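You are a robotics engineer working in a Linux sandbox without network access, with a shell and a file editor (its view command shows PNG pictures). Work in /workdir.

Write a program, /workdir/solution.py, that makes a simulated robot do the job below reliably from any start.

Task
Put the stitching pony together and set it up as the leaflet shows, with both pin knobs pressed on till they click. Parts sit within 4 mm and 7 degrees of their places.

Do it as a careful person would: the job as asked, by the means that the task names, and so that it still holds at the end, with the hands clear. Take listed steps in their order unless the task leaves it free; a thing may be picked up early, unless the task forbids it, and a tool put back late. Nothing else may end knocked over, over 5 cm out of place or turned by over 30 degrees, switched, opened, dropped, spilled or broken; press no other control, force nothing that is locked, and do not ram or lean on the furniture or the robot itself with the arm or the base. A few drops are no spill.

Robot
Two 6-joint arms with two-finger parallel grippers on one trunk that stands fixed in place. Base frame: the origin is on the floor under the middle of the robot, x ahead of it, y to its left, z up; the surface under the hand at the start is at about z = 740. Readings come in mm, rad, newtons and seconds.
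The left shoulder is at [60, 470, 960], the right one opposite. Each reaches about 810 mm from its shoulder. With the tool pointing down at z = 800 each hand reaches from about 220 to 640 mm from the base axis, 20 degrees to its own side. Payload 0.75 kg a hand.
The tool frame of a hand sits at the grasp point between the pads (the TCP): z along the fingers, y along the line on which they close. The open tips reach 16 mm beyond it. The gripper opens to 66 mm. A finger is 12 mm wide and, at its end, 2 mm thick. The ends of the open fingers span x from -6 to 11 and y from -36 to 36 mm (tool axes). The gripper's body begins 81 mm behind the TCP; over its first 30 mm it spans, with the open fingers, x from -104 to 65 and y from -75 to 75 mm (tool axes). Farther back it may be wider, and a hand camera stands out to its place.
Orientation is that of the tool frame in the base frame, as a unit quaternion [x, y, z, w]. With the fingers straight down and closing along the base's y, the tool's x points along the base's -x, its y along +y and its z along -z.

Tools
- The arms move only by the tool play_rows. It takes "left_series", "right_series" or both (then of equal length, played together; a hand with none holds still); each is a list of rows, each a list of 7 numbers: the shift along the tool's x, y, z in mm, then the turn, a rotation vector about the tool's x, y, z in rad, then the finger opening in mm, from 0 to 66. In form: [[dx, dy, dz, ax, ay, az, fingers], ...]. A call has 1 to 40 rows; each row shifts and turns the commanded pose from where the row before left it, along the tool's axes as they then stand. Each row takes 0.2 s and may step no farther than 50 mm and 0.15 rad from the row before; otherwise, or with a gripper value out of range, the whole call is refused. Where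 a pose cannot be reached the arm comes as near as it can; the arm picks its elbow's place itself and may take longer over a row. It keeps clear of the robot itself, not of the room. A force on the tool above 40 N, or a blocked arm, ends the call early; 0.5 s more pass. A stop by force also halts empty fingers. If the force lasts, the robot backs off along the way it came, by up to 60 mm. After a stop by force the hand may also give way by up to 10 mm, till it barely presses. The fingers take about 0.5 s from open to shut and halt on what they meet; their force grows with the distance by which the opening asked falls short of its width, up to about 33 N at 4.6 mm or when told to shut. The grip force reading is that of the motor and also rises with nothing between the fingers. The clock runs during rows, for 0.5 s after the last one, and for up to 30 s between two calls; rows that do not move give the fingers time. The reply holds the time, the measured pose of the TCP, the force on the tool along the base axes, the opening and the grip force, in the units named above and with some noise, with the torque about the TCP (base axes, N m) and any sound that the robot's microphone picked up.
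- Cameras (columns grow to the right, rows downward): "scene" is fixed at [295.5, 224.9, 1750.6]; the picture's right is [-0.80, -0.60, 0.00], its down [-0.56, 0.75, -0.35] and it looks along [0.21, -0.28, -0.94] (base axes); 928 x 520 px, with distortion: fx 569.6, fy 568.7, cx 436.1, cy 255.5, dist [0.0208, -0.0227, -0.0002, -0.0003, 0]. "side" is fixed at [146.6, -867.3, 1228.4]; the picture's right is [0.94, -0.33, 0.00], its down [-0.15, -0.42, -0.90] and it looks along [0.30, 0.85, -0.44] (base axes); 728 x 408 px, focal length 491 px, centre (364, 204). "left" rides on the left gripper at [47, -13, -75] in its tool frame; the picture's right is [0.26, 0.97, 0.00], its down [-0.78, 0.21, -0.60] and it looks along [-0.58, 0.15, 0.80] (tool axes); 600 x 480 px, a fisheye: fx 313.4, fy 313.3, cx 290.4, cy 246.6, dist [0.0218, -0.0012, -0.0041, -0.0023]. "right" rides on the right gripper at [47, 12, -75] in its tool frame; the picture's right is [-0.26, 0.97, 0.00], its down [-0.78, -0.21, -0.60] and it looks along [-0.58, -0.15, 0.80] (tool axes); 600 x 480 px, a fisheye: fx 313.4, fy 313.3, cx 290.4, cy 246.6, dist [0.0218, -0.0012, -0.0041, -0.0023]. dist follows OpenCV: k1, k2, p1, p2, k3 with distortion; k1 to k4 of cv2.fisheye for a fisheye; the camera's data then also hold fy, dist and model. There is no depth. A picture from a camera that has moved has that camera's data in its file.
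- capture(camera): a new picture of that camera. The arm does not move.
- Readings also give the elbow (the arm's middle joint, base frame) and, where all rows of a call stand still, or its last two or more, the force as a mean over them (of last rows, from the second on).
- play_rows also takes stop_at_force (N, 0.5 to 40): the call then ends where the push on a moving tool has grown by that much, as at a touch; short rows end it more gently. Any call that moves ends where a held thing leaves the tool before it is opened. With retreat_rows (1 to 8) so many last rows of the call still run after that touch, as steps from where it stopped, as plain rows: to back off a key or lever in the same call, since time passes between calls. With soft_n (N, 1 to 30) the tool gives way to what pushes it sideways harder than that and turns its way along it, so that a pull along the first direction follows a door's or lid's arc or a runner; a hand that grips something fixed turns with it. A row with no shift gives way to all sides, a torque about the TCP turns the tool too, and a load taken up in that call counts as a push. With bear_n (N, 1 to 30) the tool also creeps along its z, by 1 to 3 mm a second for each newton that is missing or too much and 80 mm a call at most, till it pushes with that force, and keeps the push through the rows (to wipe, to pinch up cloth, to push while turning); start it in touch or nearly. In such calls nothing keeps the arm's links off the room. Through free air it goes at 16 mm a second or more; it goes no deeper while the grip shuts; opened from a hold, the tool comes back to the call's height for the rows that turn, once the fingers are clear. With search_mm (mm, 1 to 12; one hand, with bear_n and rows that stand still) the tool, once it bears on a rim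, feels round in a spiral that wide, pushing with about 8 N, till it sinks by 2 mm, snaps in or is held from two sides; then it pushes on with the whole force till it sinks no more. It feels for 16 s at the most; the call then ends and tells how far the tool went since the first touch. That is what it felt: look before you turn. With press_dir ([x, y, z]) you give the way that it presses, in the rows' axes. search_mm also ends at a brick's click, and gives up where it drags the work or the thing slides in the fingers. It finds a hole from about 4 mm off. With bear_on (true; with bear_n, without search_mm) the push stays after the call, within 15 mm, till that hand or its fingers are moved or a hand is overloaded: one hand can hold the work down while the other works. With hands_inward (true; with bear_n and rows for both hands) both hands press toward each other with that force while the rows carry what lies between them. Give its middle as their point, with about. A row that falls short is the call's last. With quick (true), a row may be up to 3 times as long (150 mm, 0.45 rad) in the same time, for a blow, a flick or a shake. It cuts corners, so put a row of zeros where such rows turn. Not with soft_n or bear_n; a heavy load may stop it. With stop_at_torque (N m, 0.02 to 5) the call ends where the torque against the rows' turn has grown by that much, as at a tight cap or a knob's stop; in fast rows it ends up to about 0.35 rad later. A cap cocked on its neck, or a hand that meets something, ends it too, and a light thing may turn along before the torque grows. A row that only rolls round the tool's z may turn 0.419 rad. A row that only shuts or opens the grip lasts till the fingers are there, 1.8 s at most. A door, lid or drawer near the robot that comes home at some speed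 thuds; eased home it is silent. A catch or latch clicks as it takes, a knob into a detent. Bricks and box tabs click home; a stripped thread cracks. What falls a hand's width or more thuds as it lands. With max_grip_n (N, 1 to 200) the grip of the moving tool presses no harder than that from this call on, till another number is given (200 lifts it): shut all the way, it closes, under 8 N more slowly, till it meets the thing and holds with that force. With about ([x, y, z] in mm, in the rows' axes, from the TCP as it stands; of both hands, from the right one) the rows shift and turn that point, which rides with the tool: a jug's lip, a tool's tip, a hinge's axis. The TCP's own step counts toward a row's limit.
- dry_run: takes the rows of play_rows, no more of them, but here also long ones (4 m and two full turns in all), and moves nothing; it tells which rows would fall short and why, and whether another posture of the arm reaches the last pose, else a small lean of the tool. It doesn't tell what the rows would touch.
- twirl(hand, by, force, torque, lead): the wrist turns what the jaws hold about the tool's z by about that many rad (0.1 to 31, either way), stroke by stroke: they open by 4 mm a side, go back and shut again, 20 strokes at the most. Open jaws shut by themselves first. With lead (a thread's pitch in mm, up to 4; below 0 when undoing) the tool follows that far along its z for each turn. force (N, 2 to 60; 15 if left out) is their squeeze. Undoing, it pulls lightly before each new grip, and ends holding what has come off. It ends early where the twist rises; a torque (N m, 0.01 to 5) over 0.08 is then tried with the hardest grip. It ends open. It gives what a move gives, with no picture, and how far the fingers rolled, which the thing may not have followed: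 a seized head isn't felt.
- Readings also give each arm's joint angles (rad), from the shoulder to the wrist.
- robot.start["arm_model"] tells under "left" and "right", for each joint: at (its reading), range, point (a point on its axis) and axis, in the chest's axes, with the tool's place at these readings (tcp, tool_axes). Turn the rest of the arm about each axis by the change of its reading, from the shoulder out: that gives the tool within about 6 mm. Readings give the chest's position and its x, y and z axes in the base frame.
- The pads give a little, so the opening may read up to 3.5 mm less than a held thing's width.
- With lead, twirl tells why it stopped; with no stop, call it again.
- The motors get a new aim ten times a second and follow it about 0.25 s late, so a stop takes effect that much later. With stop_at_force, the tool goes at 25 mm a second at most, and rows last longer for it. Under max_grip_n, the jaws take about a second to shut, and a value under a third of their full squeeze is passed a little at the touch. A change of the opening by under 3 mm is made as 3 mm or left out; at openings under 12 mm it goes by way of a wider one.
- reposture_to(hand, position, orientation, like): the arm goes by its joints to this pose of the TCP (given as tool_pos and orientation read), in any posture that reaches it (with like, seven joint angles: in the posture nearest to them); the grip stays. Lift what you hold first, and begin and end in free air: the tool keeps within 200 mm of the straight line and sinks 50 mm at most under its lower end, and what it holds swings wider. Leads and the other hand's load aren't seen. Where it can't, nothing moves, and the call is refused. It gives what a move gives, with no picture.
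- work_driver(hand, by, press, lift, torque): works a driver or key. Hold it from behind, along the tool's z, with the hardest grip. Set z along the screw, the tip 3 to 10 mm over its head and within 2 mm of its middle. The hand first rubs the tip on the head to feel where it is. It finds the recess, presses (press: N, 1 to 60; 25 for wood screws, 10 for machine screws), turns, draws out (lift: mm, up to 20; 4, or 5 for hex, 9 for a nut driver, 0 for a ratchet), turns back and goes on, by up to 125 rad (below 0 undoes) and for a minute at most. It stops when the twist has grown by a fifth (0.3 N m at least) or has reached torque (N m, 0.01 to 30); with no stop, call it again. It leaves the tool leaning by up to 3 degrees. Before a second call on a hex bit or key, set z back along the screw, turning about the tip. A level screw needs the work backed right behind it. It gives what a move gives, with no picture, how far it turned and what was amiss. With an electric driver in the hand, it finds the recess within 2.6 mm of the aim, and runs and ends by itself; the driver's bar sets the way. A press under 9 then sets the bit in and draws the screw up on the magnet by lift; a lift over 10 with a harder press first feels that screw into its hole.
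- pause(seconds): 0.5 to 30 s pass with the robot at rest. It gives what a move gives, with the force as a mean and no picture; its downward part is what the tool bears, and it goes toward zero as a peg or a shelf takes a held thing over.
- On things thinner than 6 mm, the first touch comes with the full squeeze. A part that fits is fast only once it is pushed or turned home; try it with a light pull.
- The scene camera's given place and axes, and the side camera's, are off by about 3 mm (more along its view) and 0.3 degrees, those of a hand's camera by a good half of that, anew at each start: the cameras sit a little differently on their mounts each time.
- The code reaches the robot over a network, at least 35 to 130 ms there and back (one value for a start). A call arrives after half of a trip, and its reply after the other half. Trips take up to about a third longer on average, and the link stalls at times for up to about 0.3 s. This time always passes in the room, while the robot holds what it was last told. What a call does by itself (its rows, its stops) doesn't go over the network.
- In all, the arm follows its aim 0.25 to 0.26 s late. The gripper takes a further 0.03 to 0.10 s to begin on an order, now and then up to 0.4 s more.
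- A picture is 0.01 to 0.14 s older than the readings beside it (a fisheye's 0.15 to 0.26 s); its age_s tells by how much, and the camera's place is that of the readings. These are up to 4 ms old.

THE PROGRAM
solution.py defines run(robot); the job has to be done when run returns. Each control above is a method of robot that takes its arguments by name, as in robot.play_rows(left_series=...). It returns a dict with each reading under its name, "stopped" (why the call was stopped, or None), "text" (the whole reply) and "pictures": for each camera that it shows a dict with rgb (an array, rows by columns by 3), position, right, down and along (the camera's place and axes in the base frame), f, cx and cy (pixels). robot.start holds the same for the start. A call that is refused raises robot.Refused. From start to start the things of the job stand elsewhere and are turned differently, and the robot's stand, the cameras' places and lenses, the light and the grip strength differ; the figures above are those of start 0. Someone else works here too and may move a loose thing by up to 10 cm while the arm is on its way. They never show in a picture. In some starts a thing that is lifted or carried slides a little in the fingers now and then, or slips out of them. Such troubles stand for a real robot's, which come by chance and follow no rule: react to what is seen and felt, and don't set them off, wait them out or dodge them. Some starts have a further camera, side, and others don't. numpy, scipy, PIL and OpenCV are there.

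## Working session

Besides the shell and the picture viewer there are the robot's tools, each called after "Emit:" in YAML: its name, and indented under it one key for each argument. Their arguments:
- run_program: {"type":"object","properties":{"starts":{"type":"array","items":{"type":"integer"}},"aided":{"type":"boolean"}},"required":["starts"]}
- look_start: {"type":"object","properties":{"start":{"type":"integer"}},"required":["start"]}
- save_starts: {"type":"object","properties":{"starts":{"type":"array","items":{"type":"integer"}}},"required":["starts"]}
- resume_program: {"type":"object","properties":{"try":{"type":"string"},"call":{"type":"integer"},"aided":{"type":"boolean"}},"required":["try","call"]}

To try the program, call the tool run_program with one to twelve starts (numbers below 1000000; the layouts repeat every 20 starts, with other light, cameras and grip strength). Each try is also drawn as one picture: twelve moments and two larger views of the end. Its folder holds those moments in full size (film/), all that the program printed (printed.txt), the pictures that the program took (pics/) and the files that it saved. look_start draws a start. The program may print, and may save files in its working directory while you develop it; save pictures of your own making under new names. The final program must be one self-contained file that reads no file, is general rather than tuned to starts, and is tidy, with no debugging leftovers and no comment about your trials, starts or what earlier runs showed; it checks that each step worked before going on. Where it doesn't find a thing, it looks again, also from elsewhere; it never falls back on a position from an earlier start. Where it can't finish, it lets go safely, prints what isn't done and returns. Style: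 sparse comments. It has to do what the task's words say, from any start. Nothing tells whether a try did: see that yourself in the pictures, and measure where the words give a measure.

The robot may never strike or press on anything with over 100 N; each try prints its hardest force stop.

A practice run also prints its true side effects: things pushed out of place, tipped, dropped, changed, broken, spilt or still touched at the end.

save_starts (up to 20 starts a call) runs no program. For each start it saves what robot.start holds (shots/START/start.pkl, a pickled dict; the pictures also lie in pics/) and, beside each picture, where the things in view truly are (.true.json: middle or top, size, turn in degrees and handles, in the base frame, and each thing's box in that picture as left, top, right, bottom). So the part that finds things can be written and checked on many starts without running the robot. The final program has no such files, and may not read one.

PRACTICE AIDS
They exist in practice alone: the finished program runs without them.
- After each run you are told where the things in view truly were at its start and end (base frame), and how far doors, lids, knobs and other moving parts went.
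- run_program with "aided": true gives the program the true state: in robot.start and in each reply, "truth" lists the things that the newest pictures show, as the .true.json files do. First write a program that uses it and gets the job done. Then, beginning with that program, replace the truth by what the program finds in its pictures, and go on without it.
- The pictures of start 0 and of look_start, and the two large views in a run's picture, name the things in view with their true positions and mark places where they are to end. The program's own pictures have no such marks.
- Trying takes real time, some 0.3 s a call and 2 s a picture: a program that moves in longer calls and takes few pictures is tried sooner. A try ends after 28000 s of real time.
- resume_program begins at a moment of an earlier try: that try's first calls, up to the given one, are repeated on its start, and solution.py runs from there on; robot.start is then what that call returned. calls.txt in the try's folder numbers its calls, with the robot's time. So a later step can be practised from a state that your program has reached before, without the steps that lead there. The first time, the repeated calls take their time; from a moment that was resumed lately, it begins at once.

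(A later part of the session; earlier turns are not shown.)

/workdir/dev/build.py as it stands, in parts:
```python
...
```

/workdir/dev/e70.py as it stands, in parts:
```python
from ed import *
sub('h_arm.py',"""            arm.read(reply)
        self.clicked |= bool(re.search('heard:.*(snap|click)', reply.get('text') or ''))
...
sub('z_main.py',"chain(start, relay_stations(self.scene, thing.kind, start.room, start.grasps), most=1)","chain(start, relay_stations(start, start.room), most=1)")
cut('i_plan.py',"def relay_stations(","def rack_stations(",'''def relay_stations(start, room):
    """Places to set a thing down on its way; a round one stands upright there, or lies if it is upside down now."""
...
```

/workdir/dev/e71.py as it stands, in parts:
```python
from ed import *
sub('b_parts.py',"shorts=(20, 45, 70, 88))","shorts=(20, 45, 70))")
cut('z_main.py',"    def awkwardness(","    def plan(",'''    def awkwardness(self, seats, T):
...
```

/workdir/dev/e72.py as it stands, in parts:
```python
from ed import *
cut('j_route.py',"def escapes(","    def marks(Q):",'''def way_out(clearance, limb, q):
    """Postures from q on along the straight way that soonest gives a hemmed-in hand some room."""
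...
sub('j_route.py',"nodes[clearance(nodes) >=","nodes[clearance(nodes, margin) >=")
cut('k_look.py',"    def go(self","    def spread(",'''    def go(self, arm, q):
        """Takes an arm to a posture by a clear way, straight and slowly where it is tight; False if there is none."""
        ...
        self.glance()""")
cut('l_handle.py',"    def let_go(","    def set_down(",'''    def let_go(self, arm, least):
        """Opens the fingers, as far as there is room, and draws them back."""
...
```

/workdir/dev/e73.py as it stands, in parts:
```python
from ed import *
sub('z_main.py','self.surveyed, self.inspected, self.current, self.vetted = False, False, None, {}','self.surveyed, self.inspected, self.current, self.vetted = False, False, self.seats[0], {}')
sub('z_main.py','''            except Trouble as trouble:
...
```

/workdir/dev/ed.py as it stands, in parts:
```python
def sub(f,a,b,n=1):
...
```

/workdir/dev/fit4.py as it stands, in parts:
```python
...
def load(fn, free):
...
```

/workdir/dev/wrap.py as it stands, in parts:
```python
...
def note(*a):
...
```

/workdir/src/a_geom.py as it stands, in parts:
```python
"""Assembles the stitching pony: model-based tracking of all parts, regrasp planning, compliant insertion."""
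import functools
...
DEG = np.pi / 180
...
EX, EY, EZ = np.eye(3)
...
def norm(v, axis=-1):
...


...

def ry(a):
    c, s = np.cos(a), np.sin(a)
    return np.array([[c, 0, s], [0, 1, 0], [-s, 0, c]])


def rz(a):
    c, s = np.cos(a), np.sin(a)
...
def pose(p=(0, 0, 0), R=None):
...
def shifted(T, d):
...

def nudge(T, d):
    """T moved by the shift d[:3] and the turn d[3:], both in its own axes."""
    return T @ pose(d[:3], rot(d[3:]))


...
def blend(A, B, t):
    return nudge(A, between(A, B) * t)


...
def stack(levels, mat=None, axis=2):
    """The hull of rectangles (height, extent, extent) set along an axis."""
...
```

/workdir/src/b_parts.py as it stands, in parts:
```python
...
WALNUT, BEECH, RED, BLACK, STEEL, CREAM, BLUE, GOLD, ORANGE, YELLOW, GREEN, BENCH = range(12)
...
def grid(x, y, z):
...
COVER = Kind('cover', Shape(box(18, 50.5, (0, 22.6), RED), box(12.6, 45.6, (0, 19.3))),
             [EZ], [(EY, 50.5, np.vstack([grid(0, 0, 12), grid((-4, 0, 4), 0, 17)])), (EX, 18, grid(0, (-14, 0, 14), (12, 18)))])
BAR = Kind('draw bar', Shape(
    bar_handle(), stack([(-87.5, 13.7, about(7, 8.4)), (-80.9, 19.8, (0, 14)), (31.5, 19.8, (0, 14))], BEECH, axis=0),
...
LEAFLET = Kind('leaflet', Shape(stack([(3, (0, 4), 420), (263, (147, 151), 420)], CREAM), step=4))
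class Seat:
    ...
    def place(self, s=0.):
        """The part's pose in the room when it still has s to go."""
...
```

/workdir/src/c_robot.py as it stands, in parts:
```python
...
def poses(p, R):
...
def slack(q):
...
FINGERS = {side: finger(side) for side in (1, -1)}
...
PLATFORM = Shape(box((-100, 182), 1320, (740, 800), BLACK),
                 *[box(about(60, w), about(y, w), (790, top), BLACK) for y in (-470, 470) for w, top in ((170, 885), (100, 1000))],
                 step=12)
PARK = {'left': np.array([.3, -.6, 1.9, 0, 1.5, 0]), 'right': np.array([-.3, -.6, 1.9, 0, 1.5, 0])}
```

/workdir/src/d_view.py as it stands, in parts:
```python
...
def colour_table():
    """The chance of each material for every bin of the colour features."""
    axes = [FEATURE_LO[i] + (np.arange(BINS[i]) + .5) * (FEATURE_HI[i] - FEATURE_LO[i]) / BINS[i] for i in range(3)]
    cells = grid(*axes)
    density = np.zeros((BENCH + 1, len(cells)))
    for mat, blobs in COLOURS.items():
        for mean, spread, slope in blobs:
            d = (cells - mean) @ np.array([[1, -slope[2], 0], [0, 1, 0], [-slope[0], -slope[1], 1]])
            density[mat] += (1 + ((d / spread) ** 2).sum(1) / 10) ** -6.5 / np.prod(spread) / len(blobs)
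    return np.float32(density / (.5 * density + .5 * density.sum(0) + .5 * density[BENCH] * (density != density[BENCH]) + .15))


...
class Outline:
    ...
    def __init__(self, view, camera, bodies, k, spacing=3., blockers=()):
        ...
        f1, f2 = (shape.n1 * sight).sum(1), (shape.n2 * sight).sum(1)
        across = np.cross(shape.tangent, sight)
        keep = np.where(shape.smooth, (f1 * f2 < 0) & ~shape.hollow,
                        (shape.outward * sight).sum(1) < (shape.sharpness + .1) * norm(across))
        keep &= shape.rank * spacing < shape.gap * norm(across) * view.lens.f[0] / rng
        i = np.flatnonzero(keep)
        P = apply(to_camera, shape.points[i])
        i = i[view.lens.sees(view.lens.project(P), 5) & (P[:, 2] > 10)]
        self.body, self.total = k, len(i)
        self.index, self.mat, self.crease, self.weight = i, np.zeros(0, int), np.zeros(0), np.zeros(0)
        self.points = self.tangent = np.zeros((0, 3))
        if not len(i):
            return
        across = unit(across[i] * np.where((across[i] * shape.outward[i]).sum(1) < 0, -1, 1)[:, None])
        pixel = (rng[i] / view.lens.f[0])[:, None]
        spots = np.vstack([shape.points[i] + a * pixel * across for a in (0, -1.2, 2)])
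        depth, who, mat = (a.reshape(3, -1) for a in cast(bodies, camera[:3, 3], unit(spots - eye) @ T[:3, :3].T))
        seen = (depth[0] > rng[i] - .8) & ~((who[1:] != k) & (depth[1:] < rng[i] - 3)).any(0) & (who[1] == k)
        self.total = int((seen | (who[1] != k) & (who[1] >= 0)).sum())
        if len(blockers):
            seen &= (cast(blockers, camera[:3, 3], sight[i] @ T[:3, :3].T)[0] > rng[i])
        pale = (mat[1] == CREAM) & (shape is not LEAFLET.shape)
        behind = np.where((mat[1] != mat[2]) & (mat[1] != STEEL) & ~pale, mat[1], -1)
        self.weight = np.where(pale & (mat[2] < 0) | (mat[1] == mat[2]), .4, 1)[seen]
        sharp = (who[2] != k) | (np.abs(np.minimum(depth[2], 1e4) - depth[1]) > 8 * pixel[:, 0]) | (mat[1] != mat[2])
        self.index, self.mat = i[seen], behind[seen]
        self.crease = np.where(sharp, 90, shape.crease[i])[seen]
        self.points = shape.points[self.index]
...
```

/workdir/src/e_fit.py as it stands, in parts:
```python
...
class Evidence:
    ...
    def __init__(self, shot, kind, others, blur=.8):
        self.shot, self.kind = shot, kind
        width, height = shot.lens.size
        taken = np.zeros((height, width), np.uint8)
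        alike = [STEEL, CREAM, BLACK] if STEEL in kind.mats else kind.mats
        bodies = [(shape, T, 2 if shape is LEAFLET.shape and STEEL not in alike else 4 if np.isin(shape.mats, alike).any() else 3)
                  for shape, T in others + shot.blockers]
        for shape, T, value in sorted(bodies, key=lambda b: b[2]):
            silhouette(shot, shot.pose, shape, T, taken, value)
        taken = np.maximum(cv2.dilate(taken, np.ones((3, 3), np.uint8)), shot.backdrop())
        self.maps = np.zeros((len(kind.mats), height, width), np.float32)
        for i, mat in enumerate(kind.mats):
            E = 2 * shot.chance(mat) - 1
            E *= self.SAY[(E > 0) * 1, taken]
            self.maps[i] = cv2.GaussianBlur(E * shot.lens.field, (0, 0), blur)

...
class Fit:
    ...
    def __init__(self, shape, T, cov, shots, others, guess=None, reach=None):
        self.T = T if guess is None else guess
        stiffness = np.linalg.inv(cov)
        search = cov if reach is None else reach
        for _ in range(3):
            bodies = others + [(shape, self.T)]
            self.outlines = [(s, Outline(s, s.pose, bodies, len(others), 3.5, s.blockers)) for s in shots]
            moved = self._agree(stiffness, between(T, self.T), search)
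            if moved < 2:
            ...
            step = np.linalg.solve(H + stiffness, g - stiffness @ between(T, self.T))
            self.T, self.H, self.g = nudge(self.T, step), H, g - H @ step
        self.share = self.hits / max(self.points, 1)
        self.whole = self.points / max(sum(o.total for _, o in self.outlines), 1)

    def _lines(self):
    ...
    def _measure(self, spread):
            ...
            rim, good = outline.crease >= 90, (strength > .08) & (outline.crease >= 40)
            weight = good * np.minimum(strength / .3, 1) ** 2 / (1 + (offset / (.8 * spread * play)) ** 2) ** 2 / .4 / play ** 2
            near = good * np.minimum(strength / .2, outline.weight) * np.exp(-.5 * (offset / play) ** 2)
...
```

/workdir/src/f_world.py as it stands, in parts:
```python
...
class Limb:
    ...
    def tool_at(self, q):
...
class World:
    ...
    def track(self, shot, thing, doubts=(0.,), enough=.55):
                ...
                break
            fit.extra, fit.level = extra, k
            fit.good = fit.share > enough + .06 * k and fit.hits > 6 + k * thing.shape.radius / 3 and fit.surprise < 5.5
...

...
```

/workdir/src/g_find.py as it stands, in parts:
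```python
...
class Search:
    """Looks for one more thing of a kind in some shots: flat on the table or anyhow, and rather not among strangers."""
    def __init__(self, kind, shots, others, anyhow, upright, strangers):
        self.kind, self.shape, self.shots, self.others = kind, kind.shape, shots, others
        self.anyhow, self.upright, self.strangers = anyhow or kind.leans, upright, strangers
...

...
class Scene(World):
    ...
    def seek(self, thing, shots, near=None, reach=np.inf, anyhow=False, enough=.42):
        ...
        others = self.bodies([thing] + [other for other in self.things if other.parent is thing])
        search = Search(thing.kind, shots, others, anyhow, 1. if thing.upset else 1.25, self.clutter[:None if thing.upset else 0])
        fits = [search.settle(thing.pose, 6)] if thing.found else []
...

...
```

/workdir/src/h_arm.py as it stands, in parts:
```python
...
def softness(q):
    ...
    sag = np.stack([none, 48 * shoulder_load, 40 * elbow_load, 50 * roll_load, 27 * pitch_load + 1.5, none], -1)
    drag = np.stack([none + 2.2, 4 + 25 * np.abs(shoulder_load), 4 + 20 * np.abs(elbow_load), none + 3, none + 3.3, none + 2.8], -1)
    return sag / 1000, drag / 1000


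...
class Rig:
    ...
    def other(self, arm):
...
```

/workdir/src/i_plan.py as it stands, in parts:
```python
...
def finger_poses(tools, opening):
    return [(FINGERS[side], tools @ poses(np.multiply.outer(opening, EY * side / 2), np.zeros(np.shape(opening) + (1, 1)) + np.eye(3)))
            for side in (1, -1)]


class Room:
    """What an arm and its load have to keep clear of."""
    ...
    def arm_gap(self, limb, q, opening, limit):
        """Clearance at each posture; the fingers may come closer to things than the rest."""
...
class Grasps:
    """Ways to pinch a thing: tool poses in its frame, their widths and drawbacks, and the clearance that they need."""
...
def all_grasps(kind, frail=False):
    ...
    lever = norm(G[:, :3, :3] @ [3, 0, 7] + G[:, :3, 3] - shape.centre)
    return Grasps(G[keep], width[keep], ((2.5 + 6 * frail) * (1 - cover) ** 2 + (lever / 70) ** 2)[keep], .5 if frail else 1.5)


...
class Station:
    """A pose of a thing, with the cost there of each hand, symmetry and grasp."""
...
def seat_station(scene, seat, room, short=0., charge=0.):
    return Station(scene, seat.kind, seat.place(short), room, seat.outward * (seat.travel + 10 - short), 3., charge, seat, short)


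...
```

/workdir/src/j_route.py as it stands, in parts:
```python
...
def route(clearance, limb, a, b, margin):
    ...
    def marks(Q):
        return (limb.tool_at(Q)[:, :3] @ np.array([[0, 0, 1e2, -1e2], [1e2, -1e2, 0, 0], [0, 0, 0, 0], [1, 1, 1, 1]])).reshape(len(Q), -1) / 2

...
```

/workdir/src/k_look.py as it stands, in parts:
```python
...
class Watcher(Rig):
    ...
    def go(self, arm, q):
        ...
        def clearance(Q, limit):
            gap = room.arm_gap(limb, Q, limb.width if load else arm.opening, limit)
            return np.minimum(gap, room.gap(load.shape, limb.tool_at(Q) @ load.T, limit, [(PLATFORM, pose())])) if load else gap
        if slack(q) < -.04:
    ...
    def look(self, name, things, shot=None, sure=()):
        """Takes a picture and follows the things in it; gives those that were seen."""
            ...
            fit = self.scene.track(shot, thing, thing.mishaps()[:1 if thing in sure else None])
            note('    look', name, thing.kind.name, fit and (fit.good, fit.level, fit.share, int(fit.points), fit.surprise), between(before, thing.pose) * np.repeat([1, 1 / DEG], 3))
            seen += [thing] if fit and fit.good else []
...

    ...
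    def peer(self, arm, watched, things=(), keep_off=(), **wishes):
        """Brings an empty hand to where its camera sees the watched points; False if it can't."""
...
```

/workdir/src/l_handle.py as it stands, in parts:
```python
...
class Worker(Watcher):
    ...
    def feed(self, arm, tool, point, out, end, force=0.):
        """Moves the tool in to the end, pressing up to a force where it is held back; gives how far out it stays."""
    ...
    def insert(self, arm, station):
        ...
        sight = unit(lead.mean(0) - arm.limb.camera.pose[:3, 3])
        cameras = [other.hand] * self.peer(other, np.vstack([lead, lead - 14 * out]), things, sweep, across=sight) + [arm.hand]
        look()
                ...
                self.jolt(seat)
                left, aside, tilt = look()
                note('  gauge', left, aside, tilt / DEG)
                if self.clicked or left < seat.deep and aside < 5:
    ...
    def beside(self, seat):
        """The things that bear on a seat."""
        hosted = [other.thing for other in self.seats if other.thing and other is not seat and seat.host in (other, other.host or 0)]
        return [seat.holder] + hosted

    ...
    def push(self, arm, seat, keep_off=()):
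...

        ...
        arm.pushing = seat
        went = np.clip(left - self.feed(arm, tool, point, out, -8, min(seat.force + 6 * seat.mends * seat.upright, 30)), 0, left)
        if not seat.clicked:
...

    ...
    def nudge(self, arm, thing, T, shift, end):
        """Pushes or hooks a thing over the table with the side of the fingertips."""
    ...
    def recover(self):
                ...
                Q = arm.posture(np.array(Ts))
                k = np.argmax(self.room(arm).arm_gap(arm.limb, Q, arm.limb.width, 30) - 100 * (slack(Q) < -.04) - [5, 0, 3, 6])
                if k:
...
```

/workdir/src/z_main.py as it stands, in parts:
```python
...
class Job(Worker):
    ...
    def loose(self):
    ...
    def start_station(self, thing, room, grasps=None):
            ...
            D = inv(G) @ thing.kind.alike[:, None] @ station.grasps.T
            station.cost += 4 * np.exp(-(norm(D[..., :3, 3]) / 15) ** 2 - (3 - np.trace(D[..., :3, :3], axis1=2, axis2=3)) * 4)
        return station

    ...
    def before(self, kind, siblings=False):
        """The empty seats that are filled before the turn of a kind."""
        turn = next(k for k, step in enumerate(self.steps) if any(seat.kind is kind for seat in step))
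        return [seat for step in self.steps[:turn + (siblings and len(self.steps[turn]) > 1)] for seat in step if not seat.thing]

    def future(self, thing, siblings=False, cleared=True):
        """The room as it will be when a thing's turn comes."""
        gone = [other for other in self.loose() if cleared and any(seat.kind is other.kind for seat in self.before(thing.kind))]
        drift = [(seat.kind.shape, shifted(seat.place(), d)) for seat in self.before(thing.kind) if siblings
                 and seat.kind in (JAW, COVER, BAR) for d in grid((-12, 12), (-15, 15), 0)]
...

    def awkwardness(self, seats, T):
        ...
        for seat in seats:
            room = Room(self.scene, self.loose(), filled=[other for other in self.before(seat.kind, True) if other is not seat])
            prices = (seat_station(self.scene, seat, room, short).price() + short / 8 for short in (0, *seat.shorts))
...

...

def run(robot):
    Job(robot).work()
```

```bash
cd /workdir/dev; cat > e74.py <<'EOF'
from ed import *
sub('a_geom.py','"""Assembles the stitching pony: model-based tracking of all parts, regrasp planning, compliant insertion."""','''"""Assembles the stitching pony.

One Kalman filter holds the poses of the parts and the errors of arms and cameras; fitting the parts' models to the
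pictures feeds it. Job.advance takes the leaflet's steps in order: it plans a chain of grasps to the next empty seat,
feeds the part in, measures how it sits, and mends whatever has come out of place.
"""''')
sub('a_geom.py','''def ry(a):
    c, s = np.cos(a), np.sin(a)
    return np.array([[c, 0, s], [0, 1, 0], [-s, 0, c]])


''','')
sub('a_geom.py','def nudge(T, d)','def stepped(T, d)')
sub('a_geom.py','return nudge(A,','return stepped(A,')
sub('e_fit.py','nudge(self.T','stepped(self.T',0)
sub('f_world.py','nudge(self.T','stepped(self.T',0)
sub('d_view.py','        self.body, self.total = k, len(i)\n','')
sub('d_view.py','        self.total = int((seen | (who[1] != k) & (who[1] >= 0)).sum())\n','')
sub('e_fit.py','        self.whole = self.points / max(sum(o.total for _, o in self.outlines), 1)\n','')
sub('f_world.py','fit.extra, fit.level = extra, k','fit.extra = extra')
sub('k_look.py','(fit.good, fit.level, fit.share','(fit.good, np.trace(np.atleast_2d(fit.extra)[:3, :3]) ** .5, fit.share')
sub('g_find.py','self.kind, self.shape, self.shots, self.others = kind, kind.shape, shots, others','self.kind, self.shape, self.others = kind, kind.shape, others')
sub('l_handle.py','''left, aside, tilt = look()
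                note('  gauge', left, aside, tilt / DEG)''','''left, aside, _ = look()
                note('  gauge', left, aside, _ / DEG)''')
sub('b_parts.py','''[(EY, 50.5, np.vstack([grid(0, 0, 12), grid((-4, 0, 4), 0, 17)])), (EX, 18,''','''[(EY, 50.5, np.vstack([grid(0, 0, 12), grid((-4, 0, 4), 0, 17)])),
                    (EX, 18,''')
sub('c_robot.py','''BLACK) for y in (-470, 470) for w, top in ((170, 885), (100, 1000))],
                 step=12)''','''BLACK)
                   for y in (-470, 470) for w, top in ((170, 885), (100, 1000))], step=12)''')
sub('d_view.py','''    return np.float32(density / (.5 * density + .5 * density.sum(0) + .5 * density[BENCH] * (density != density[BENCH]) + .15))''','''    rivals = density.sum(0) + density[BENCH] * (density != density[BENCH])
    return np.float32(density / ((density + rivals) / 2 + .15))''')
sub('e_fit.py','''        bodies = [(shape, T, 2 if shape is LEAFLET.shape and STEEL not in alike else 4 if np.isin(shape.mats, alike).any() else 3)
                  for shape, T in others + shot.blockers]''','''        bodies = [(shape, T, 2 if shape is LEAFLET.shape and STEEL not in alike else 3 + int(np.isin(shape.mats, alike).any()))
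                  for shape, T in others + shot.blockers]''')
sub('e_fit.py','''            weight = good * np.minimum(strength / .3, 1) ** 2 / (1 + (offset / (.8 * spread * play)) ** 2) ** 2 / .4 / play ** 2''','''            weight = good * (np.minimum(strength / .3, 1) / (1 + (offset / (.8 * spread * play)) ** 2) / play) ** 2 / .4''')
sub('g_find.py','''        search = Search(thing.kind, shots, others, anyhow, 1. if thing.upset else 1.25, self.clutter[:None if thing.upset else 0])''','''        upright, strangers = (1., self.clutter) if thing.upset else (1.25, self.clutter[:0])
        search = Search(thing.kind, shots, others, anyhow, upright, strangers)''')
sub('h_arm.py','''    drag = np.stack([none + 2.2, 4 + 25 * np.abs(shoulder_load), 4 + 20 * np.abs(elbow_load), none + 3, none + 3.3, none + 2.8], -1)''','''    drag = np.abs(np.stack([none, 25 * shoulder_load, 20 * elbow_load, none, none, none], -1)) + [2.2, 4, 4, 3, 3.3, 2.8]''')
sub('i_plan.py','''    return [(FINGERS[side], tools @ poses(np.multiply.outer(opening, EY * side / 2), np.zeros(np.shape(opening) + (1, 1)) + np.eye(3)))
            for side in (1, -1)]''','''    unturned = np.broadcast_to(np.eye(3), np.shape(opening) + (3, 3))
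    return [(FINGERS[side], tools @ poses(np.multiply.outer(opening, EY * side / 2), unturned)) for side in (1, -1)]''')
sub('i_plan.py','''    return Grasps(G[keep], width[keep], ((2.5 + 6 * frail) * (1 - cover) ** 2 + (lever / 70) ** 2)[keep], .5 if frail else 1.5)''','''    cost = (2.5 + 6 * frail) * (1 - cover) ** 2 + (lever / 70) ** 2
    return Grasps(G[keep], width[keep], cost[keep], .5 if frail else 1.5)''')
sub('i_plan.py','''    return Station(scene, seat.kind, seat.place(short), room, seat.outward * (seat.travel + 10 - short), 3., charge, seat, short)''','''    way = seat.outward * (seat.travel + 10 - short)
    return Station(scene, seat.kind, seat.place(short), room, way, 3., charge, seat, short)''')
sub('j_route.py','''        return (limb.tool_at(Q)[:, :3] @ np.array([[0, 0, 1e2, -1e2], [1e2, -1e2, 0, 0], [0, 0, 0, 0], [1, 1, 1, 1]])).reshape(len(Q), -1) / 2''','''        cross = np.c_[100 * np.array([EY, -EY, EX, -EX]), np.ones(4)]
        return (limb.tool_at(Q)[:, :3] @ cross.T).reshape(len(Q), -1) / 2''')
sub('k_look.py','''            return np.minimum(gap, room.gap(load.shape, limb.tool_at(Q) @ load.T, limit, [(PLATFORM, pose())])) if load else gap''','''            if load:
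                gap = np.minimum(gap, room.gap(load.shape, limb.tool_at(Q) @ load.T, limit, [(PLATFORM, pose())]))
            return gap''')
sub('l_handle.py','''        cameras = [other.hand] * self.peer(other, np.vstack([lead, lead - 14 * out]), things, sweep, across=sight) + [arm.hand]''','''        helped = self.peer(other, np.vstack([lead, lead - 14 * out]), things, sweep, across=sight)
        cameras = [other.hand, arm.hand] if helped else [arm.hand]''')
sub('l_handle.py','''        hosted = [other.thing for other in self.seats if other.thing and other is not seat and seat.host in (other, other.host or 0)]
        return [seat.holder] + hosted''','''        filled = [other for other in self.seats if other.thing and other is not seat]
        return [seat.holder] + [other.thing for other in filled if seat.host and seat.host in (other, other.host)]''')
sub('l_handle.py','''        went = np.clip(left - self.feed(arm, tool, point, out, -8, min(seat.force + 6 * seat.mends * seat.upright, 30)), 0, left)''','''        force = min(seat.force + 6 * seat.mends * seat.upright, 30)
        went = np.clip(left - self.feed(arm, tool, point, out, -8, force), 0, left)''')
sub('l_handle.py','''                k = np.argmax(self.room(arm).arm_gap(arm.limb, Q, arm.limb.width, 30) - 100 * (slack(Q) < -.04) - [5, 0, 3, 6])''','''                gap = self.room(arm).arm_gap(arm.limb, Q, arm.limb.width, 30)
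                k = np.argmax(gap - 100 * (slack(Q) < -.04) - [5, 0, 3, 6])''')
sub('z_main.py','''            station.cost += 4 * np.exp(-(norm(D[..., :3, 3]) / 15) ** 2 - (3 - np.trace(D[..., :3, :3], axis1=2, axis2=3)) * 4)''','''            turned = 3 - np.trace(D[..., :3, :3], axis1=2, axis2=3)
            station.cost += 4 * np.exp(-(norm(D[..., :3, 3]) / 15) ** 2 - 4 * turned)''')
sub('z_main.py','''        return [seat for step in self.steps[:turn + (siblings and len(self.steps[turn]) > 1)] for seat in step if not seat.thing]''','''        turn += siblings and len(self.steps[turn]) > 1
        return [seat for step in self.steps[:turn] for seat in step if not seat.thing]''')
sub('z_main.py','''        gone = [other for other in self.loose() if cleared and any(seat.kind is other.kind for seat in self.before(thing.kind))]
        drift = [(seat.kind.shape, shifted(seat.place(), d)) for seat in self.before(thing.kind) if siblings''','''        earlier = self.before(thing.kind)
        gone = [other for other in self.loose() if cleared and any(seat.kind is other.kind for seat in earlier)]
        drift = [(seat.kind.shape, shifted(seat.place(), d)) for seat in earlier if siblings''')
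sub('z_main.py','''            room = Room(self.scene, self.loose(), filled=[other for other in self.before(seat.kind, True) if other is not seat])''','''            filled = [other for other in self.before(seat.kind, True) if other is not seat]
            room = Room(self.scene, self.loose(), filled=filled)''')
sub('z_main.py','''def run(robot):
''','''def run(robot):
    cv2.setNumThreads(1)
''')
EOF
PYTHONPATH=. python3 e74.py; grep -n "ry(\|nudge(" *.py | grep -v "^e[0-9]" | cut -c1-100 | head; python3 build.py calls=2300; cat t13.py | head -40; time python3 t13.py 3 2>&1 | tail -3
```

```text
armfit.py:24:            e = between(nudge(Tm @ mount(h), th[6:12]), T); out.append(e if raw else W 
ba.py:51:            if only is None or any(n == s.obs[q][1] or any(n == b[1] for b in s.obs[q][2]) 
exp_grasp.py:10:                z = ry(a) @ EZ; R = np.c_[np.cross(y, z), y, z]; g = pose(np.array(m
exp_step.py:33:            T = pose(p, rz(-.8) @ ry(np.pi - RNG.uniform(.1, .6)) @ rz(RNG.uniform(-1
fit3.py:11:            T = nudge(armfit.true_tool(h, armfit.angles(h, L[j]['read']), th, ())[0] @ mo
kin.py:35:def ry(a): c, s = np.cos(a), np.sin(a); return np.array([[c, 0, s], [0, 1., 0], [-s, 0, c]
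kin.py:41:    R1 = rz(a[0]); E = SH[h] + R1 @ ry(a[1]) @ [59.55, 0, 300]
kin.py:42:    R3 = R1 @ ry(a[1] + a[2]); W = E + R3[:, 2]*LF
kin.py:43:    R = R3 @ rz(a[3]) @ ry(a[4]) @ rz(a[5])
kin.py:51:    M = (rz(a0) @ ry(a1 + a2)).T @ R
"""offline dry executive: t13.py S..."""
from sv import *
import sys
class Dry(Job):
    def __init__(self,s):
        self.scene=W=world(s); W.things=W.things[:21]; self.steps=leaflet_steps(W.base); self.seats=[x for st in self.steps for x in st]
        self.vetted={}; self.base_stood,self.base_suits=W.base.T,False; self.out=[]; self.surveyed=self.inspected=True; self.arms={h:Arm(self,h) for h in HANDS}
        for h,l in W.limbs.items(): l.read(PARK[h],OPEN)
    def glance(self): pass
    def inspect(self): pass
    def confirm(self,thing,*a,**k): return True
    def fetch(self,th,hop):
        if th is self.scene.base: th.put(hop.end.T); self.out.append(f'DRAG({hop.hand} {(hop.end.T-hop.start.T)[:3,3].round()} {between(hop.start.T,hop.end.T)[5]/DEG:.0f})'); return
        if not hop.end:
            a=self.arms[hop.hand]; a.held,a.hold=th,hop.width; T0=th.T; th.T,th.parent=inv(hop.grasp),a.limb.tool; a.limb.read(a.limb.posture(T0@hop.grasp),OPEN)
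            st=self.refuge(a); a.held=None; a.limb.read(PARK[a.hand],OPEN); th.put(st.T); self.out.append(f'FRAIL({th.kind.name} {hop.start.price():.1f} {th.middle.round()})'); return
        st=hop.end; th.put(st.T); th.T=st.T; final=st.seat and st.seat.holder is self.scene.base
        if final: th.seat,st.seat.thing,st.seat.clicked=st.seat,th,True
        if final and th.kind is WASHER: st.seat.host.snug=False
        self.out.append(th.kind.name[:3]+hop.hand[0].upper()+(f'{hop.cost-HOP:.0f}' if final else 'k' if st.seat else '~')+(f's{st.short}' if st.short else ''))
    def shove(self,seat):
        th,out=seat.thing,seat.outward; left=seat.gauge(th.pose)[0]; room=Room(self.scene,[th])
        c=min(touches(th,room,a.limb,foremost(th,out),-out,seat.straddle,left)[1] for a in self.arms.values())
        self.out.append(f'shove{c:.0f}'); th.T=seat.place(); seat.snug=True
    def nudge(self,arm,th,T,shift,end):
        self.out.append(f'NUDGE({th.kind.name} {shift.round()} {th.kind.apart(end,th.pose)[1]/DEG:.0f})'); th.put(end); th.nudged+=1
    def dry(self):
        for _ in range(70):
            try:
                if not self.advance(): break
            except Trouble as e:
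                self.out.append(f'FAIL({e})'); seat=self.current; th=[p for p in self.scene.parts if not p.seat and p.kind is seat.kind][0]
                th.put(seat.place()); th.seat,seat.thing,seat.clicked=seat,th,True
if __name__=='__main__':
  for s in map(int,sys.argv[1:]):
    job=Dry(s); t=time.time(); job.dry(); print(s,round(time.time()-t),' '.join(job.out),flush=True)
3 33 spaR0 jawL1 jawLk jawL1 covR1 covR1 draR4 wasL5s15 shove1 wedR~ wedL3 reeL0 reeL0 golR1 bluR~ bluL0 knoR2 knoR~ knoL1 neeR0 beeR1
real	0m34.614s
user	0m34.202s
sys	0m0.275s
```

```bash
cd /workdir/dev; python3 build.py final; grep -c "note(" ../solution.py; grep -n "open(\|pickle\|import " ../solution.py; rm -rf /tmp/src_bak7; cp -r ../src /tmp/src_bak7; cp ../solution.py /workdir/dev/final_035.py.txt
```

```text
0
7:import functools
8:import itertools
9:import re
11:import cv2
12:import numpy as np
13:from scipy.sparse.csgraph import dijkstra
14:from scipy.spatial import ConvexHull, KDTree
15:from scipy.spatial.transform import Rotation
```

Emit:
run_program:
  starts: [52,61,63,68,69,70,76,77]

```text
start 52: the program ran to its end; ended at 1779 s after 1322 calls; force stops 0; side effects: none; picture: runs/035_start52/film.png
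truly, at the start (base frame, mm): stitching pony base middle [469.0, -9.0, 761.0], turned -85.0 degrees; spacer block middle [260.0, 315.0, 755.0], turned 10.0 degrees; pony jaw middle [604.0, 254.0, 824.0], turned -27.0 degrees; leather jaw cover middle [674.0, -283.0, 751.0], turned 151.0 degrees; pony jaw middle [619.0, 113.0, 824.0], turned -2.0 degrees; leather jaw cover middle [575.0, 6.0, 751.0], turned -174.0 degrees; draw bar middle [289.0, -156.0, 747.0], turned -83.0 degrees; leather washer middle [381.0, -263.0, 757.0], turned -134.0 degrees; wedge middle [286.0, 38.0, 768.0], turned -70.0 degrees; reel pin middle [356.0, 155.0, 785.0], turned -93.0 degrees; thread reel middle [527.0, -403.0, 764.0], turned 27.0 degrees; reel pin middle [354.0, 109.0, 785.0], turned -93.0 degrees; thread reel middle [604.0, -112.0, 764.0], turned 177.0 degrees; needle case middle [429.0, -211.0, 771.0], turned 122.0 degrees; beeswax block middle [531.0, -211.0, 752.0], turned -7.0 degrees; pin knob middle [262.0, -36.0, 749.0], turned -109.0 degrees
truly, at the end (base frame, mm): stitching pony base middle [470.0, -7.0, 761.0], turned -85.0 degrees; spacer block middle [470.0, -7.0, 811.0], turned 95.0 degrees; pony jaw middle [472.0, -25.0, 838.0], turned -85.0 degrees; leather jaw cover middle [470.0, 2.0, 913.0], turned -85.0 degrees; pony jaw middle [469.0, 11.0, 838.0], turned 95.0 degrees; leather jaw cover middle [472.0, -17.0, 913.0], turned -85.0 degrees; draw bar middle [471.0, -9.0, 817.0], turned -85.0 degrees; leather washer middle [468.0, 31.0, 817.0], turned 95.0 degrees; wedge middle [466.0, 45.0, 823.0], turned -84.0 degrees; thread reel middle [429.0, 117.0, 788.0], turned 164.0 degrees; thread reel middle [486.0, 123.0, 788.0], turned 31.0 degrees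; needle case middle [510.0, -130.0, 780.0], turned -36.0 degrees; beeswax block middle [456.0, -135.0, 769.0], turned 96.0 degrees; pin knob middle [486.0, 123.0, 825.0], turned 79.0 degrees; pin knob middle [430.0, 117.0, 825.0], turned -71.0 degrees; green mailer left front ear middle [301.0, -539.0, 741.0], turned to -0.0 degrees (shut 90.0, open 0.0)
truly, parts that move: green mailer left front ear turns from 90 (shut) to 0 (open) degrees: -0 at the start, -0 to -0 on the way, -0 at the end
The stitching pony is set up.

start 61: the program ran to its end; ended at 1841 s after 1388 calls; force stops 0; side effects: none; picture: runs/035_start61/film.png
truly, at the start (base frame, mm): stitching pony base middle [485.0, 5.0, 761.0], turned -90.0 degrees; spacer block middle [273.0, 44.0, 781.0], turned -3.0 degrees; pony jaw middle [257.0, 176.0, 754.0], turned 90.0 degrees; leather jaw cover middle [615.0, -276.0, 751.0], turned 101.0 degrees; pony jaw middle [663.0, 229.0, 749.0], turned -118.0 degrees; leather jaw cover middle [586.0, -133.0, 751.0], turned -119.0 degrees; draw bar middle [301.0, -147.0, 747.0], turned -75.0 degrees; leather washer middle [583.0, 32.0, 757.0], turned -40.0 degrees; wedge middle [392.0, 155.0, 768.0], turned 68.0 degrees; reel pin middle [330.0, 162.0, 785.0], turned -90.0 degrees; thread reel middle [576.0, -351.0, 764.0], turned -3.0 degrees; reel pin middle [330.0, 116.0, 785.0], turned -90.0 degrees; thread reel middle [536.0, -242.0, 764.0], turned 95.0 degrees; needle case middle [282.0, 298.0, 771.0], turned -78.0 degrees; beeswax block middle [392.0, 111.0, 752.0], turned 177.0 degrees; pin knob middle [517.0, -294.0, 749.0], turned 77.0 degrees
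truly, at the end (base frame, mm): stitching pony base middle [486.0, 5.0, 761.0], turned -90.0 degrees; spacer block middle [485.0, 5.0, 811.0], turned 90.0 degrees; pony jaw middle [486.0, 23.0, 838.0], turned 90.0 degrees; leather jaw cover middle [486.0, -5.0, 913.0], turned 90.0 degrees; pony jaw middle [486.0, -13.0, 838.0], turned -90.0 degrees; leather jaw cover middle [486.0, 14.0, 913.0], turned -90.0 degrees; draw bar middle [485.0, 3.0, 817.0], turned -90.0 degrees; leather washer middle [486.0, 43.0, 817.0], turned -90.0 degrees; wedge middle [485.0, 58.0, 822.0], turned 90.0 degrees; thread reel middle [458.0, 133.0, 788.0], turned -14.0 degrees; thread reel middle [513.0, 133.0, 788.0], turned -150.0 degrees; needle case middle [513.0, -121.0, 780.0], turned 130.0 degrees; beeswax block middle [459.0, -122.0, 769.0], turned -90.0 degrees; pin knob middle [513.0, 132.0, 825.0], turned -105.0 degrees; pin knob middle [457.0, 133.0, 825.0], turned -147.0 degrees; green mailer left front ear middle [301.0, -539.0, 741.0], turned to -0.0 degrees (shut 90.0, open 0.0)
truly, parts that move: green mailer left front ear turns from 90 (shut) to 0 (open) degrees: -0 at the start, -0 to -0 on the way, -0 at the end
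The stitching pony is set up.

start 63: the program ran to its end; ended at 1769 s after 1313 calls; force stops 0; side effects: none; picture: runs/035_start63/film.png
truly, at the start (base frame, mm): stitching pony base middle [494.0, -2.0, 761.0], turned -91.0 degrees; spacer block middle [335.0, -43.0, 781.0], turned 111.0 degrees; pony jaw middle [286.0, 252.0, 754.0], turned 57.0 degrees; leather jaw cover middle [341.0, -306.0, 751.0], turned -76.0 degrees; pony jaw middle [519.0, 336.0, 754.0], turned -4.0 degrees; leather jaw cover middle [648.0, -322.0, 751.0], turned 136.0 degrees; draw bar middle [308.0, -166.0, 747.0], turned -90.0 degrees; leather washer middle [401.0, 60.0, 757.0], turned 155.0 degrees; wedge middle [614.0, -73.0, 768.0], turned 65.0 degrees; reel pin middle [314.0, 169.0, 785.0], turned -87.0 degrees; thread reel middle [527.0, -284.0, 764.0], turned -12.0 degrees; reel pin middle [316.0, 123.0, 785.0], turned -87.0 degrees; thread reel middle [579.0, -219.0, 764.0], turned 62.0 degrees; needle case middle [408.0, -55.0, 771.0], turned 162.0 degrees; beeswax block middle [595.0, -152.0, 752.0], turned 1.0 degrees; pin knob middle [362.0, -252.0, 749.0], turned 179.0 degrees
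truly, at the end (base frame, mm): stitching pony base middle [494.0, 0.0, 761.0], turned -91.0 degrees; pony jaw middle [494.0, 17.0, 838.0], turned 89.0 degrees; leather jaw cover middle [494.0, 9.0, 913.0], turned -91.0 degrees; pony jaw middle [494.0, -18.0, 838.0], turned -91.0 degrees; leather jaw cover middle [494.0, -11.0, 913.0], turned -91.0 degrees; draw bar middle [495.0, -1.0, 817.0], turned -91.0 degrees; leather washer middle [495.0, 38.0, 817.0], turned 89.0 degrees; wedge middle [496.0, 53.0, 822.0], turned 91.0 degrees; thread reel middle [468.0, 127.0, 788.0], turned 50.0 degrees; thread reel middle [524.0, 127.0, 788.0], turned 55.0 degrees; needle case middle [520.0, -126.0, 780.0], turned -112.0 degrees; beeswax block middle [467.0, -126.0, 769.0], turned 88.0 degrees; pin knob middle [524.0, 127.0, 825.0], turned -140.0 degrees; pin knob middle [468.0, 128.0, 825.0], turned -135.0 degrees; green mailer left front ear middle [301.0, -539.0, 741.0], turned to -0.0 degrees (shut 90.0, open 0.0); green mailer left outer wall middle [382.0, -530.0, 741.0], turned to -0.0 degrees (shut 90.0, open 0.0)
truly, parts that move: green mailer left front ear turns from 90 (shut) to 0 (open) degrees: -0 at the start, -0 to -0 on the way, -0 at the end; green mailer left outer wall turns from 90 (shut) to 0 (open) degrees: -0 at the start, -0 to -0 on the way, -0 at the end
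The stitching pony is set up.

start 68: the program ran to its end; ended at 1888 s after 1427 calls; force stops 0; side effects: none; picture: runs/035_start68/film.png
truly, at the start (base frame, mm): stitching pony base middle [485.0, 5.0, 761.0], turned -90.0 degrees; spacer block middle [317.0, 230.0, 781.0], turned -42.0 degrees; pony jaw middle [609.0, 139.0, 758.0], turned 92.0 degrees; leather jaw cover middle [392.0, 14.0, 751.0], turned -1.0 degrees; pony jaw middle [510.0, 330.0, 758.0], turned -90.0 degrees; leather jaw cover middle [681.0, -269.0, 751.0], turned -110.0 degrees; draw bar middle [297.0, -153.0, 747.0], turned -112.0 degrees; leather washer middle [387.0, -60.0, 757.0], turned 21.0 degrees; wedge middle [634.0, -93.0, 768.0], turned -40.0 degrees; reel pin middle [303.0, 133.0, 785.0], turned -87.0 degrees; thread reel middle [526.0, -251.0, 764.0], turned -174.0 degrees; reel pin middle [306.0, 87.0, 785.0], turned -87.0 degrees; thread reel middle [403.0, -283.0, 764.0], turned -154.0 degrees; needle case middle [584.0, -8.0, 771.0], turned 163.0 degrees; beeswax block middle [529.0, -327.0, 752.0], turned -172.0 degrees; pin knob middle [607.0, -165.0, 749.0], turned 135.0 degrees
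truly, at the end (base frame, mm): stitching pony base middle [485.0, 5.0, 761.0], turned -90.0 degrees; spacer block middle [485.0, 5.0, 811.0], turned 90.0 degrees; pony jaw middle [485.0, -13.0, 838.0], turned -90.0 degrees; leather jaw cover middle [486.0, 14.0, 913.0], turned -90.0 degrees; pony jaw middle [485.0, 22.0, 838.0], turned 90.0 degrees; leather jaw cover middle [485.0, -6.0, 913.0], turned -90.0 degrees; draw bar middle [485.0, 4.0, 817.0], turned -90.0 degrees; leather washer middle [485.0, 42.0, 817.0], turned 90.0 degrees; wedge middle [485.0, 59.0, 822.0], turned -88.0 degrees; reel pin middle [513.0, 133.0, 787.0], turned 125.0 degrees; thread reel middle [457.0, 132.0, 788.0], turned 108.0 degrees; reel pin middle [457.0, 132.0, 787.0], turned -124.0 degrees; thread reel middle [512.0, 134.0, 788.0], turned -90.0 degrees; needle case middle [512.0, -121.0, 780.0], turned 73.0 degrees; beeswax block middle [459.0, -122.0, 769.0], turned 90.0 degrees; pin knob middle [513.0, 133.0, 825.0], turned 151.0 degrees
truly, parts that move: green mailer left front ear turns from 90 (shut) to 0 (open) degrees: -0 at the start, -0 to -0 on the way, -0 at the end; green mailer left outer wall turns from 90 (shut) to 0 (open) degrees: -0 at the start, -0 to -0 on the way, -0 at the end
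The stitching pony is set up.

start 69: the program ran to its end; ended at 654 s after 355 calls; force stops 0; side effects: none; picture: runs/035_start69/film.png
truly, at the start (base frame, mm): stitching pony base middle [506.0, 71.0, 761.0], turned -89.0 degrees; spacer block middle [349.0, 268.0, 781.0], turned 73.0 degrees; pony jaw middle [629.0, 118.0, 754.0], turned 89.0 degrees; leather jaw cover middle [704.0, -326.0, 751.0], turned 169.0 degrees; pony jaw middle [713.0, 348.0, 754.0], turned -145.0 degrees; leather jaw cover middle [625.0, -194.0, 751.0], turned 153.0 degrees; draw bar middle [357.0, -268.0, 747.0], turned 101.0 degrees; leather washer middle [546.0, -232.0, 757.0], turned -7.0 degrees; wedge middle [450.0, -178.0, 768.0], turned -176.0 degrees; reel pin middle [373.0, 146.0, 785.0], turned -87.0 degrees; thread reel middle [464.0, -233.0, 764.0], turned 81.0 degrees; reel pin middle [375.0, 100.0, 785.0], turned -87.0 degrees; thread reel middle [554.0, -150.0, 764.0], turned 78.0 degrees; needle case middle [311.0, 189.0, 771.0], turned 169.0 degrees; beeswax block middle [623.0, -89.0, 752.0], turned 47.0 degrees; pin knob middle [677.0, -170.0, 749.0], turned -49.0 degrees
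truly, at the end (base frame, mm): stitching pony base middle [506.0, 71.0, 761.0], turned -89.0 degrees; spacer block middle [506.0, 71.0, 811.0], turned -89.0 degrees; pony jaw middle [507.0, 53.0, 838.0], turned -89.0 degrees; leather jaw cover middle [704.0, -326.0, 751.0], turned 169.0 degrees; pony jaw middle [844.0, 386.0, 754.0], turned -162.0 degrees; leather jaw cover middle [625.0, -194.0, 751.0], turned 153.0 degrees; draw bar middle [357.0, -268.0, 747.0], turned 101.0 degrees; leather washer middle [546.0, -232.0, 757.0], turned -7.0 degrees; wedge middle [450.0, -178.0, 768.0], turned -176.0 degrees; reel pin middle [373.0, 146.0, 785.0], turned -87.0 degrees; thread reel middle [464.0, -233.0, 764.0], turned 81.0 degrees; reel pin middle [375.0, 100.0, 785.0], turned -87.0 degrees; thread reel middle [554.0, -150.0, 764.0], turned 78.0 degrees; needle case middle [311.0, 189.0, 771.0], turned 169.0 degrees; beeswax block middle [623.0, -89.0, 752.0], turned 47.0 degrees; pin knob middle [677.0, -170.0, 749.0], turned -49.0 degrees
Giving up: no way to place the jaw
Not done: jaw, cover, cover, draw bar, washer, wedge, reel pin, reel pin, blue reel, gold reel, knob, knob, needle case, beeswax

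start 70: the program ran to its end; ended at 1939 s after 1360 calls; force stops 0; side effects: none; picture: runs/035_start70/film.png
truly, at the start (base frame, mm): stitching pony base middle [600.0, 55.0, 761.0], turned 84.0 degrees; spacer block middle [362.0, 341.0, 781.0], turned 69.0 degrees; pony jaw middle [765.0, 346.0, 754.0], turned 65.0 degrees; leather jaw cover middle [599.0, -157.0, 751.0], turned -3.0 degrees; pony jaw middle [543.0, 394.0, 749.0], turned -168.0 degrees; leather jaw cover middle [323.0, -174.0, 751.0], turned 170.0 degrees; draw bar middle [384.0, -183.0, 747.0], turned -88.0 degrees; leather washer middle [472.0, 180.0, 757.0], turned -1.0 degrees; wedge middle [467.0, -244.0, 768.0], turned -51.0 degrees; reel pin middle [372.0, 252.0, 785.0], turned -93.0 degrees; thread reel middle [637.0, -279.0, 764.0], turned -158.0 degrees; reel pin middle [370.0, 206.0, 785.0], turned -93.0 degrees; thread reel middle [456.0, -66.0, 764.0], turned -113.0 degrees; needle case middle [351.0, -59.0, 771.0], turned 120.0 degrees; beeswax block middle [394.0, 15.0, 752.0], turned -36.0 degrees; pin knob middle [500.0, -201.0, 749.0], turned -76.0 degrees
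truly, at the end (base frame, mm): stitching pony base middle [544.0, 61.0, 761.0], turned 85.0 degrees; spacer block middle [544.0, 60.0, 811.0], turned 85.0 degrees; pony jaw middle [543.0, 43.0, 838.0], turned -95.0 degrees; leather jaw cover middle [544.0, 71.0, 913.0], turned -95.0 degrees; pony jaw middle [545.0, 78.0, 838.0], turned 85.0 degrees; leather jaw cover middle [544.0, 51.0, 913.0], turned 85.0 degrees; draw bar middle [544.0, 62.0, 817.0], turned 87.0 degrees; leather washer middle [542.0, 23.0, 817.0], turned -95.0 degrees; wedge middle [541.0, 8.0, 822.0], turned 84.0 degrees; thread reel middle [562.0, -69.0, 788.0], turned -130.0 degrees; thread reel middle [506.0, -65.0, 788.0], turned -94.0 degrees; needle case middle [527.0, 188.0, 780.0], turned 25.0 degrees; beeswax block middle [580.0, 184.0, 769.0], turned -95.0 degrees; pin knob middle [506.0, -65.0, 825.0], turned -65.0 degrees; pin knob middle [562.0, -69.0, 825.0], turned -90.0 degrees; green mailer left front ear middle [351.0, -489.0, 741.0], turned to -0.0 degrees (shut 90.0, open 0.0)
truly, parts that move: green mailer left front ear turns from 90 (shut) to 0 (open) degrees: -0 at the start, -0 to -0 on the way, -0 at the end
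The stitching pony is set up.

start 76: the program ran to its end; ended at 1003 s after 658 calls; force stops 0; side effects: pony cover0 is still touched; pony cover1 is still touched; picture: runs/035_start76/film.png
truly, at the start (base frame, mm): stitching pony base middle [592.0, 54.0, 761.0], turned -91.0 degrees; spacer block middle [359.0, 312.0, 762.0], turned -114.0 degrees; pony jaw middle [318.0, 223.0, 754.0], turned -102.0 degrees; leather jaw cover middle [417.0, -58.0, 751.0], turned -120.0 degrees; pony jaw middle [573.0, 433.0, 749.0], turned -94.0 degrees; leather jaw cover middle [482.0, -225.0, 751.0], turned 101.0 degrees; draw bar middle [335.0, -89.0, 747.0], turned 75.0 degrees; leather washer middle [491.0, -22.0, 757.0], turned 96.0 degrees; wedge middle [498.0, -166.0, 768.0], turned -82.0 degrees; reel pin middle [396.0, 194.0, 785.0], turned -89.0 degrees; thread reel middle [554.0, -189.0, 764.0], turned 90.0 degrees; reel pin middle [396.0, 148.0, 785.0], turned -89.0 degrees; thread reel middle [443.0, -166.0, 764.0], turned -32.0 degrees; needle case middle [496.0, 188.0, 771.0], turned -4.0 degrees; beeswax block middle [333.0, -239.0, 752.0], turned -60.0 degrees; pin knob middle [469.0, 137.0, 749.0], turned -141.0 degrees
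truly, at the end (base frame, mm): stitching pony base middle [593.0, 53.0, 761.0], turned -91.0 degrees; spacer block middle [592.0, 53.0, 811.0], turned 89.0 degrees; pony jaw middle [592.0, 35.0, 838.0], turned -90.0 degrees; leather jaw cover middle [548.0, 381.0, 793.0], turned 108.0 degrees; pony jaw middle [593.0, 71.0, 838.0], turned 89.0 degrees; leather jaw cover middle [550.0, 392.0, 774.0], turned -117.0 degrees; draw bar middle [335.0, -89.0, 747.0], turned 75.0 degrees; leather washer middle [491.0, -22.0, 757.0], turned 96.0 degrees; wedge middle [498.0, -166.0, 768.0], turned -82.0 degrees; reel pin middle [396.0, 194.0, 785.0], turned -89.0 degrees; thread reel middle [554.0, -189.0, 764.0], turned 90.0 degrees; reel pin middle [396.0, 148.0, 785.0], turned -89.0 degrees; thread reel middle [443.0, -166.0, 764.0], turned -32.0 degrees; needle case middle [496.0, 188.0, 771.0], turned -4.0 degrees; beeswax block middle [333.0, -239.0, 752.0], turned -60.0 degrees; pin knob middle [469.0, 137.0, 749.0], turned -141.0 degrees
Giving up: no place to put the cover down
Could not clear away: no place to put the cover down
Not done: cover, draw bar, washer, wedge, reel pin, reel pin, blue reel, gold reel, knob, knob, needle case, beeswax

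start 77: the program ran to its end; ended at 2350 s after 1731 calls; force stops 0; side effects: none; picture: runs/035_start77/film.png
truly, at the start (base frame, mm): stitching pony base middle [601.0, 87.0, 761.0], turned -88.0 degrees; spacer block middle [740.0, 359.0, 781.0], turned 40.0 degrees; pony jaw middle [497.0, 381.0, 754.0], turned 155.0 degrees; leather jaw cover middle [399.0, -243.0, 751.0], turned 7.0 degrees; pony jaw middle [634.0, 380.0, 824.0], turned 95.0 degrees; leather jaw cover middle [760.0, -293.0, 751.0], turned 167.0 degrees; draw bar middle [412.0, -89.0, 747.0], turned -85.0 degrees; leather washer middle [358.0, 87.0, 757.0], turned -117.0 degrees; wedge middle [508.0, -173.0, 768.0], turned 32.0 degrees; reel pin middle [456.0, 215.0, 785.0], turned -77.0 degrees; thread reel middle [490.0, -96.0, 764.0], turned -168.0 degrees; reel pin middle [466.0, 170.0, 785.0], turned -77.0 degrees; thread reel middle [622.0, -237.0, 764.0], turned 145.0 degrees; needle case middle [486.0, -5.0, 771.0], turned -88.0 degrees; beeswax block middle [638.0, -318.0, 752.0], turned -66.0 degrees; pin knob middle [455.0, -266.0, 749.0], turned -173.0 degrees
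truly, at the end (base frame, mm): stitching pony base middle [586.0, 94.0, 761.0], turned -94.0 degrees; spacer block middle [585.0, 94.0, 811.0], turned 86.0 degrees; pony jaw middle [585.0, 76.0, 838.0], turned -94.0 degrees; leather jaw cover middle [586.0, 103.0, 913.0], turned 86.0 degrees; pony jaw middle [587.0, 112.0, 838.0], turned 86.0 degrees; leather jaw cover middle [585.0, 84.0, 913.0], turned -94.0 degrees; draw bar middle [585.0, 93.0, 817.0], turned -93.0 degrees; leather washer middle [588.0, 132.0, 817.0], turned 86.0 degrees; wedge middle [588.0, 147.0, 823.0], turned 87.0 degrees; thread reel middle [566.0, 223.0, 788.0], turned 144.0 degrees; thread reel middle [621.0, 219.0, 788.0], turned 84.0 degrees; needle case middle [604.0, -33.0, 780.0], turned -32.0 degrees; beeswax block middle [551.0, -31.0, 769.0], turned -93.0 degrees; pin knob middle [566.0, 223.0, 825.0], turned -108.0 degrees; pin knob middle [622.0, 220.0, 825.0], turned 45.0 degrees; green mailer left front ear middle [401.0, -489.0, 741.0], turned to -0.0 degrees (shut 90.0, open 0.0)
truly, parts that move: green mailer left front ear turns from 90 (shut) to 0 (open) degrees: -0 at the start, -0 to -0 on the way, -0 at the end
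The stitching pony is set up.
```

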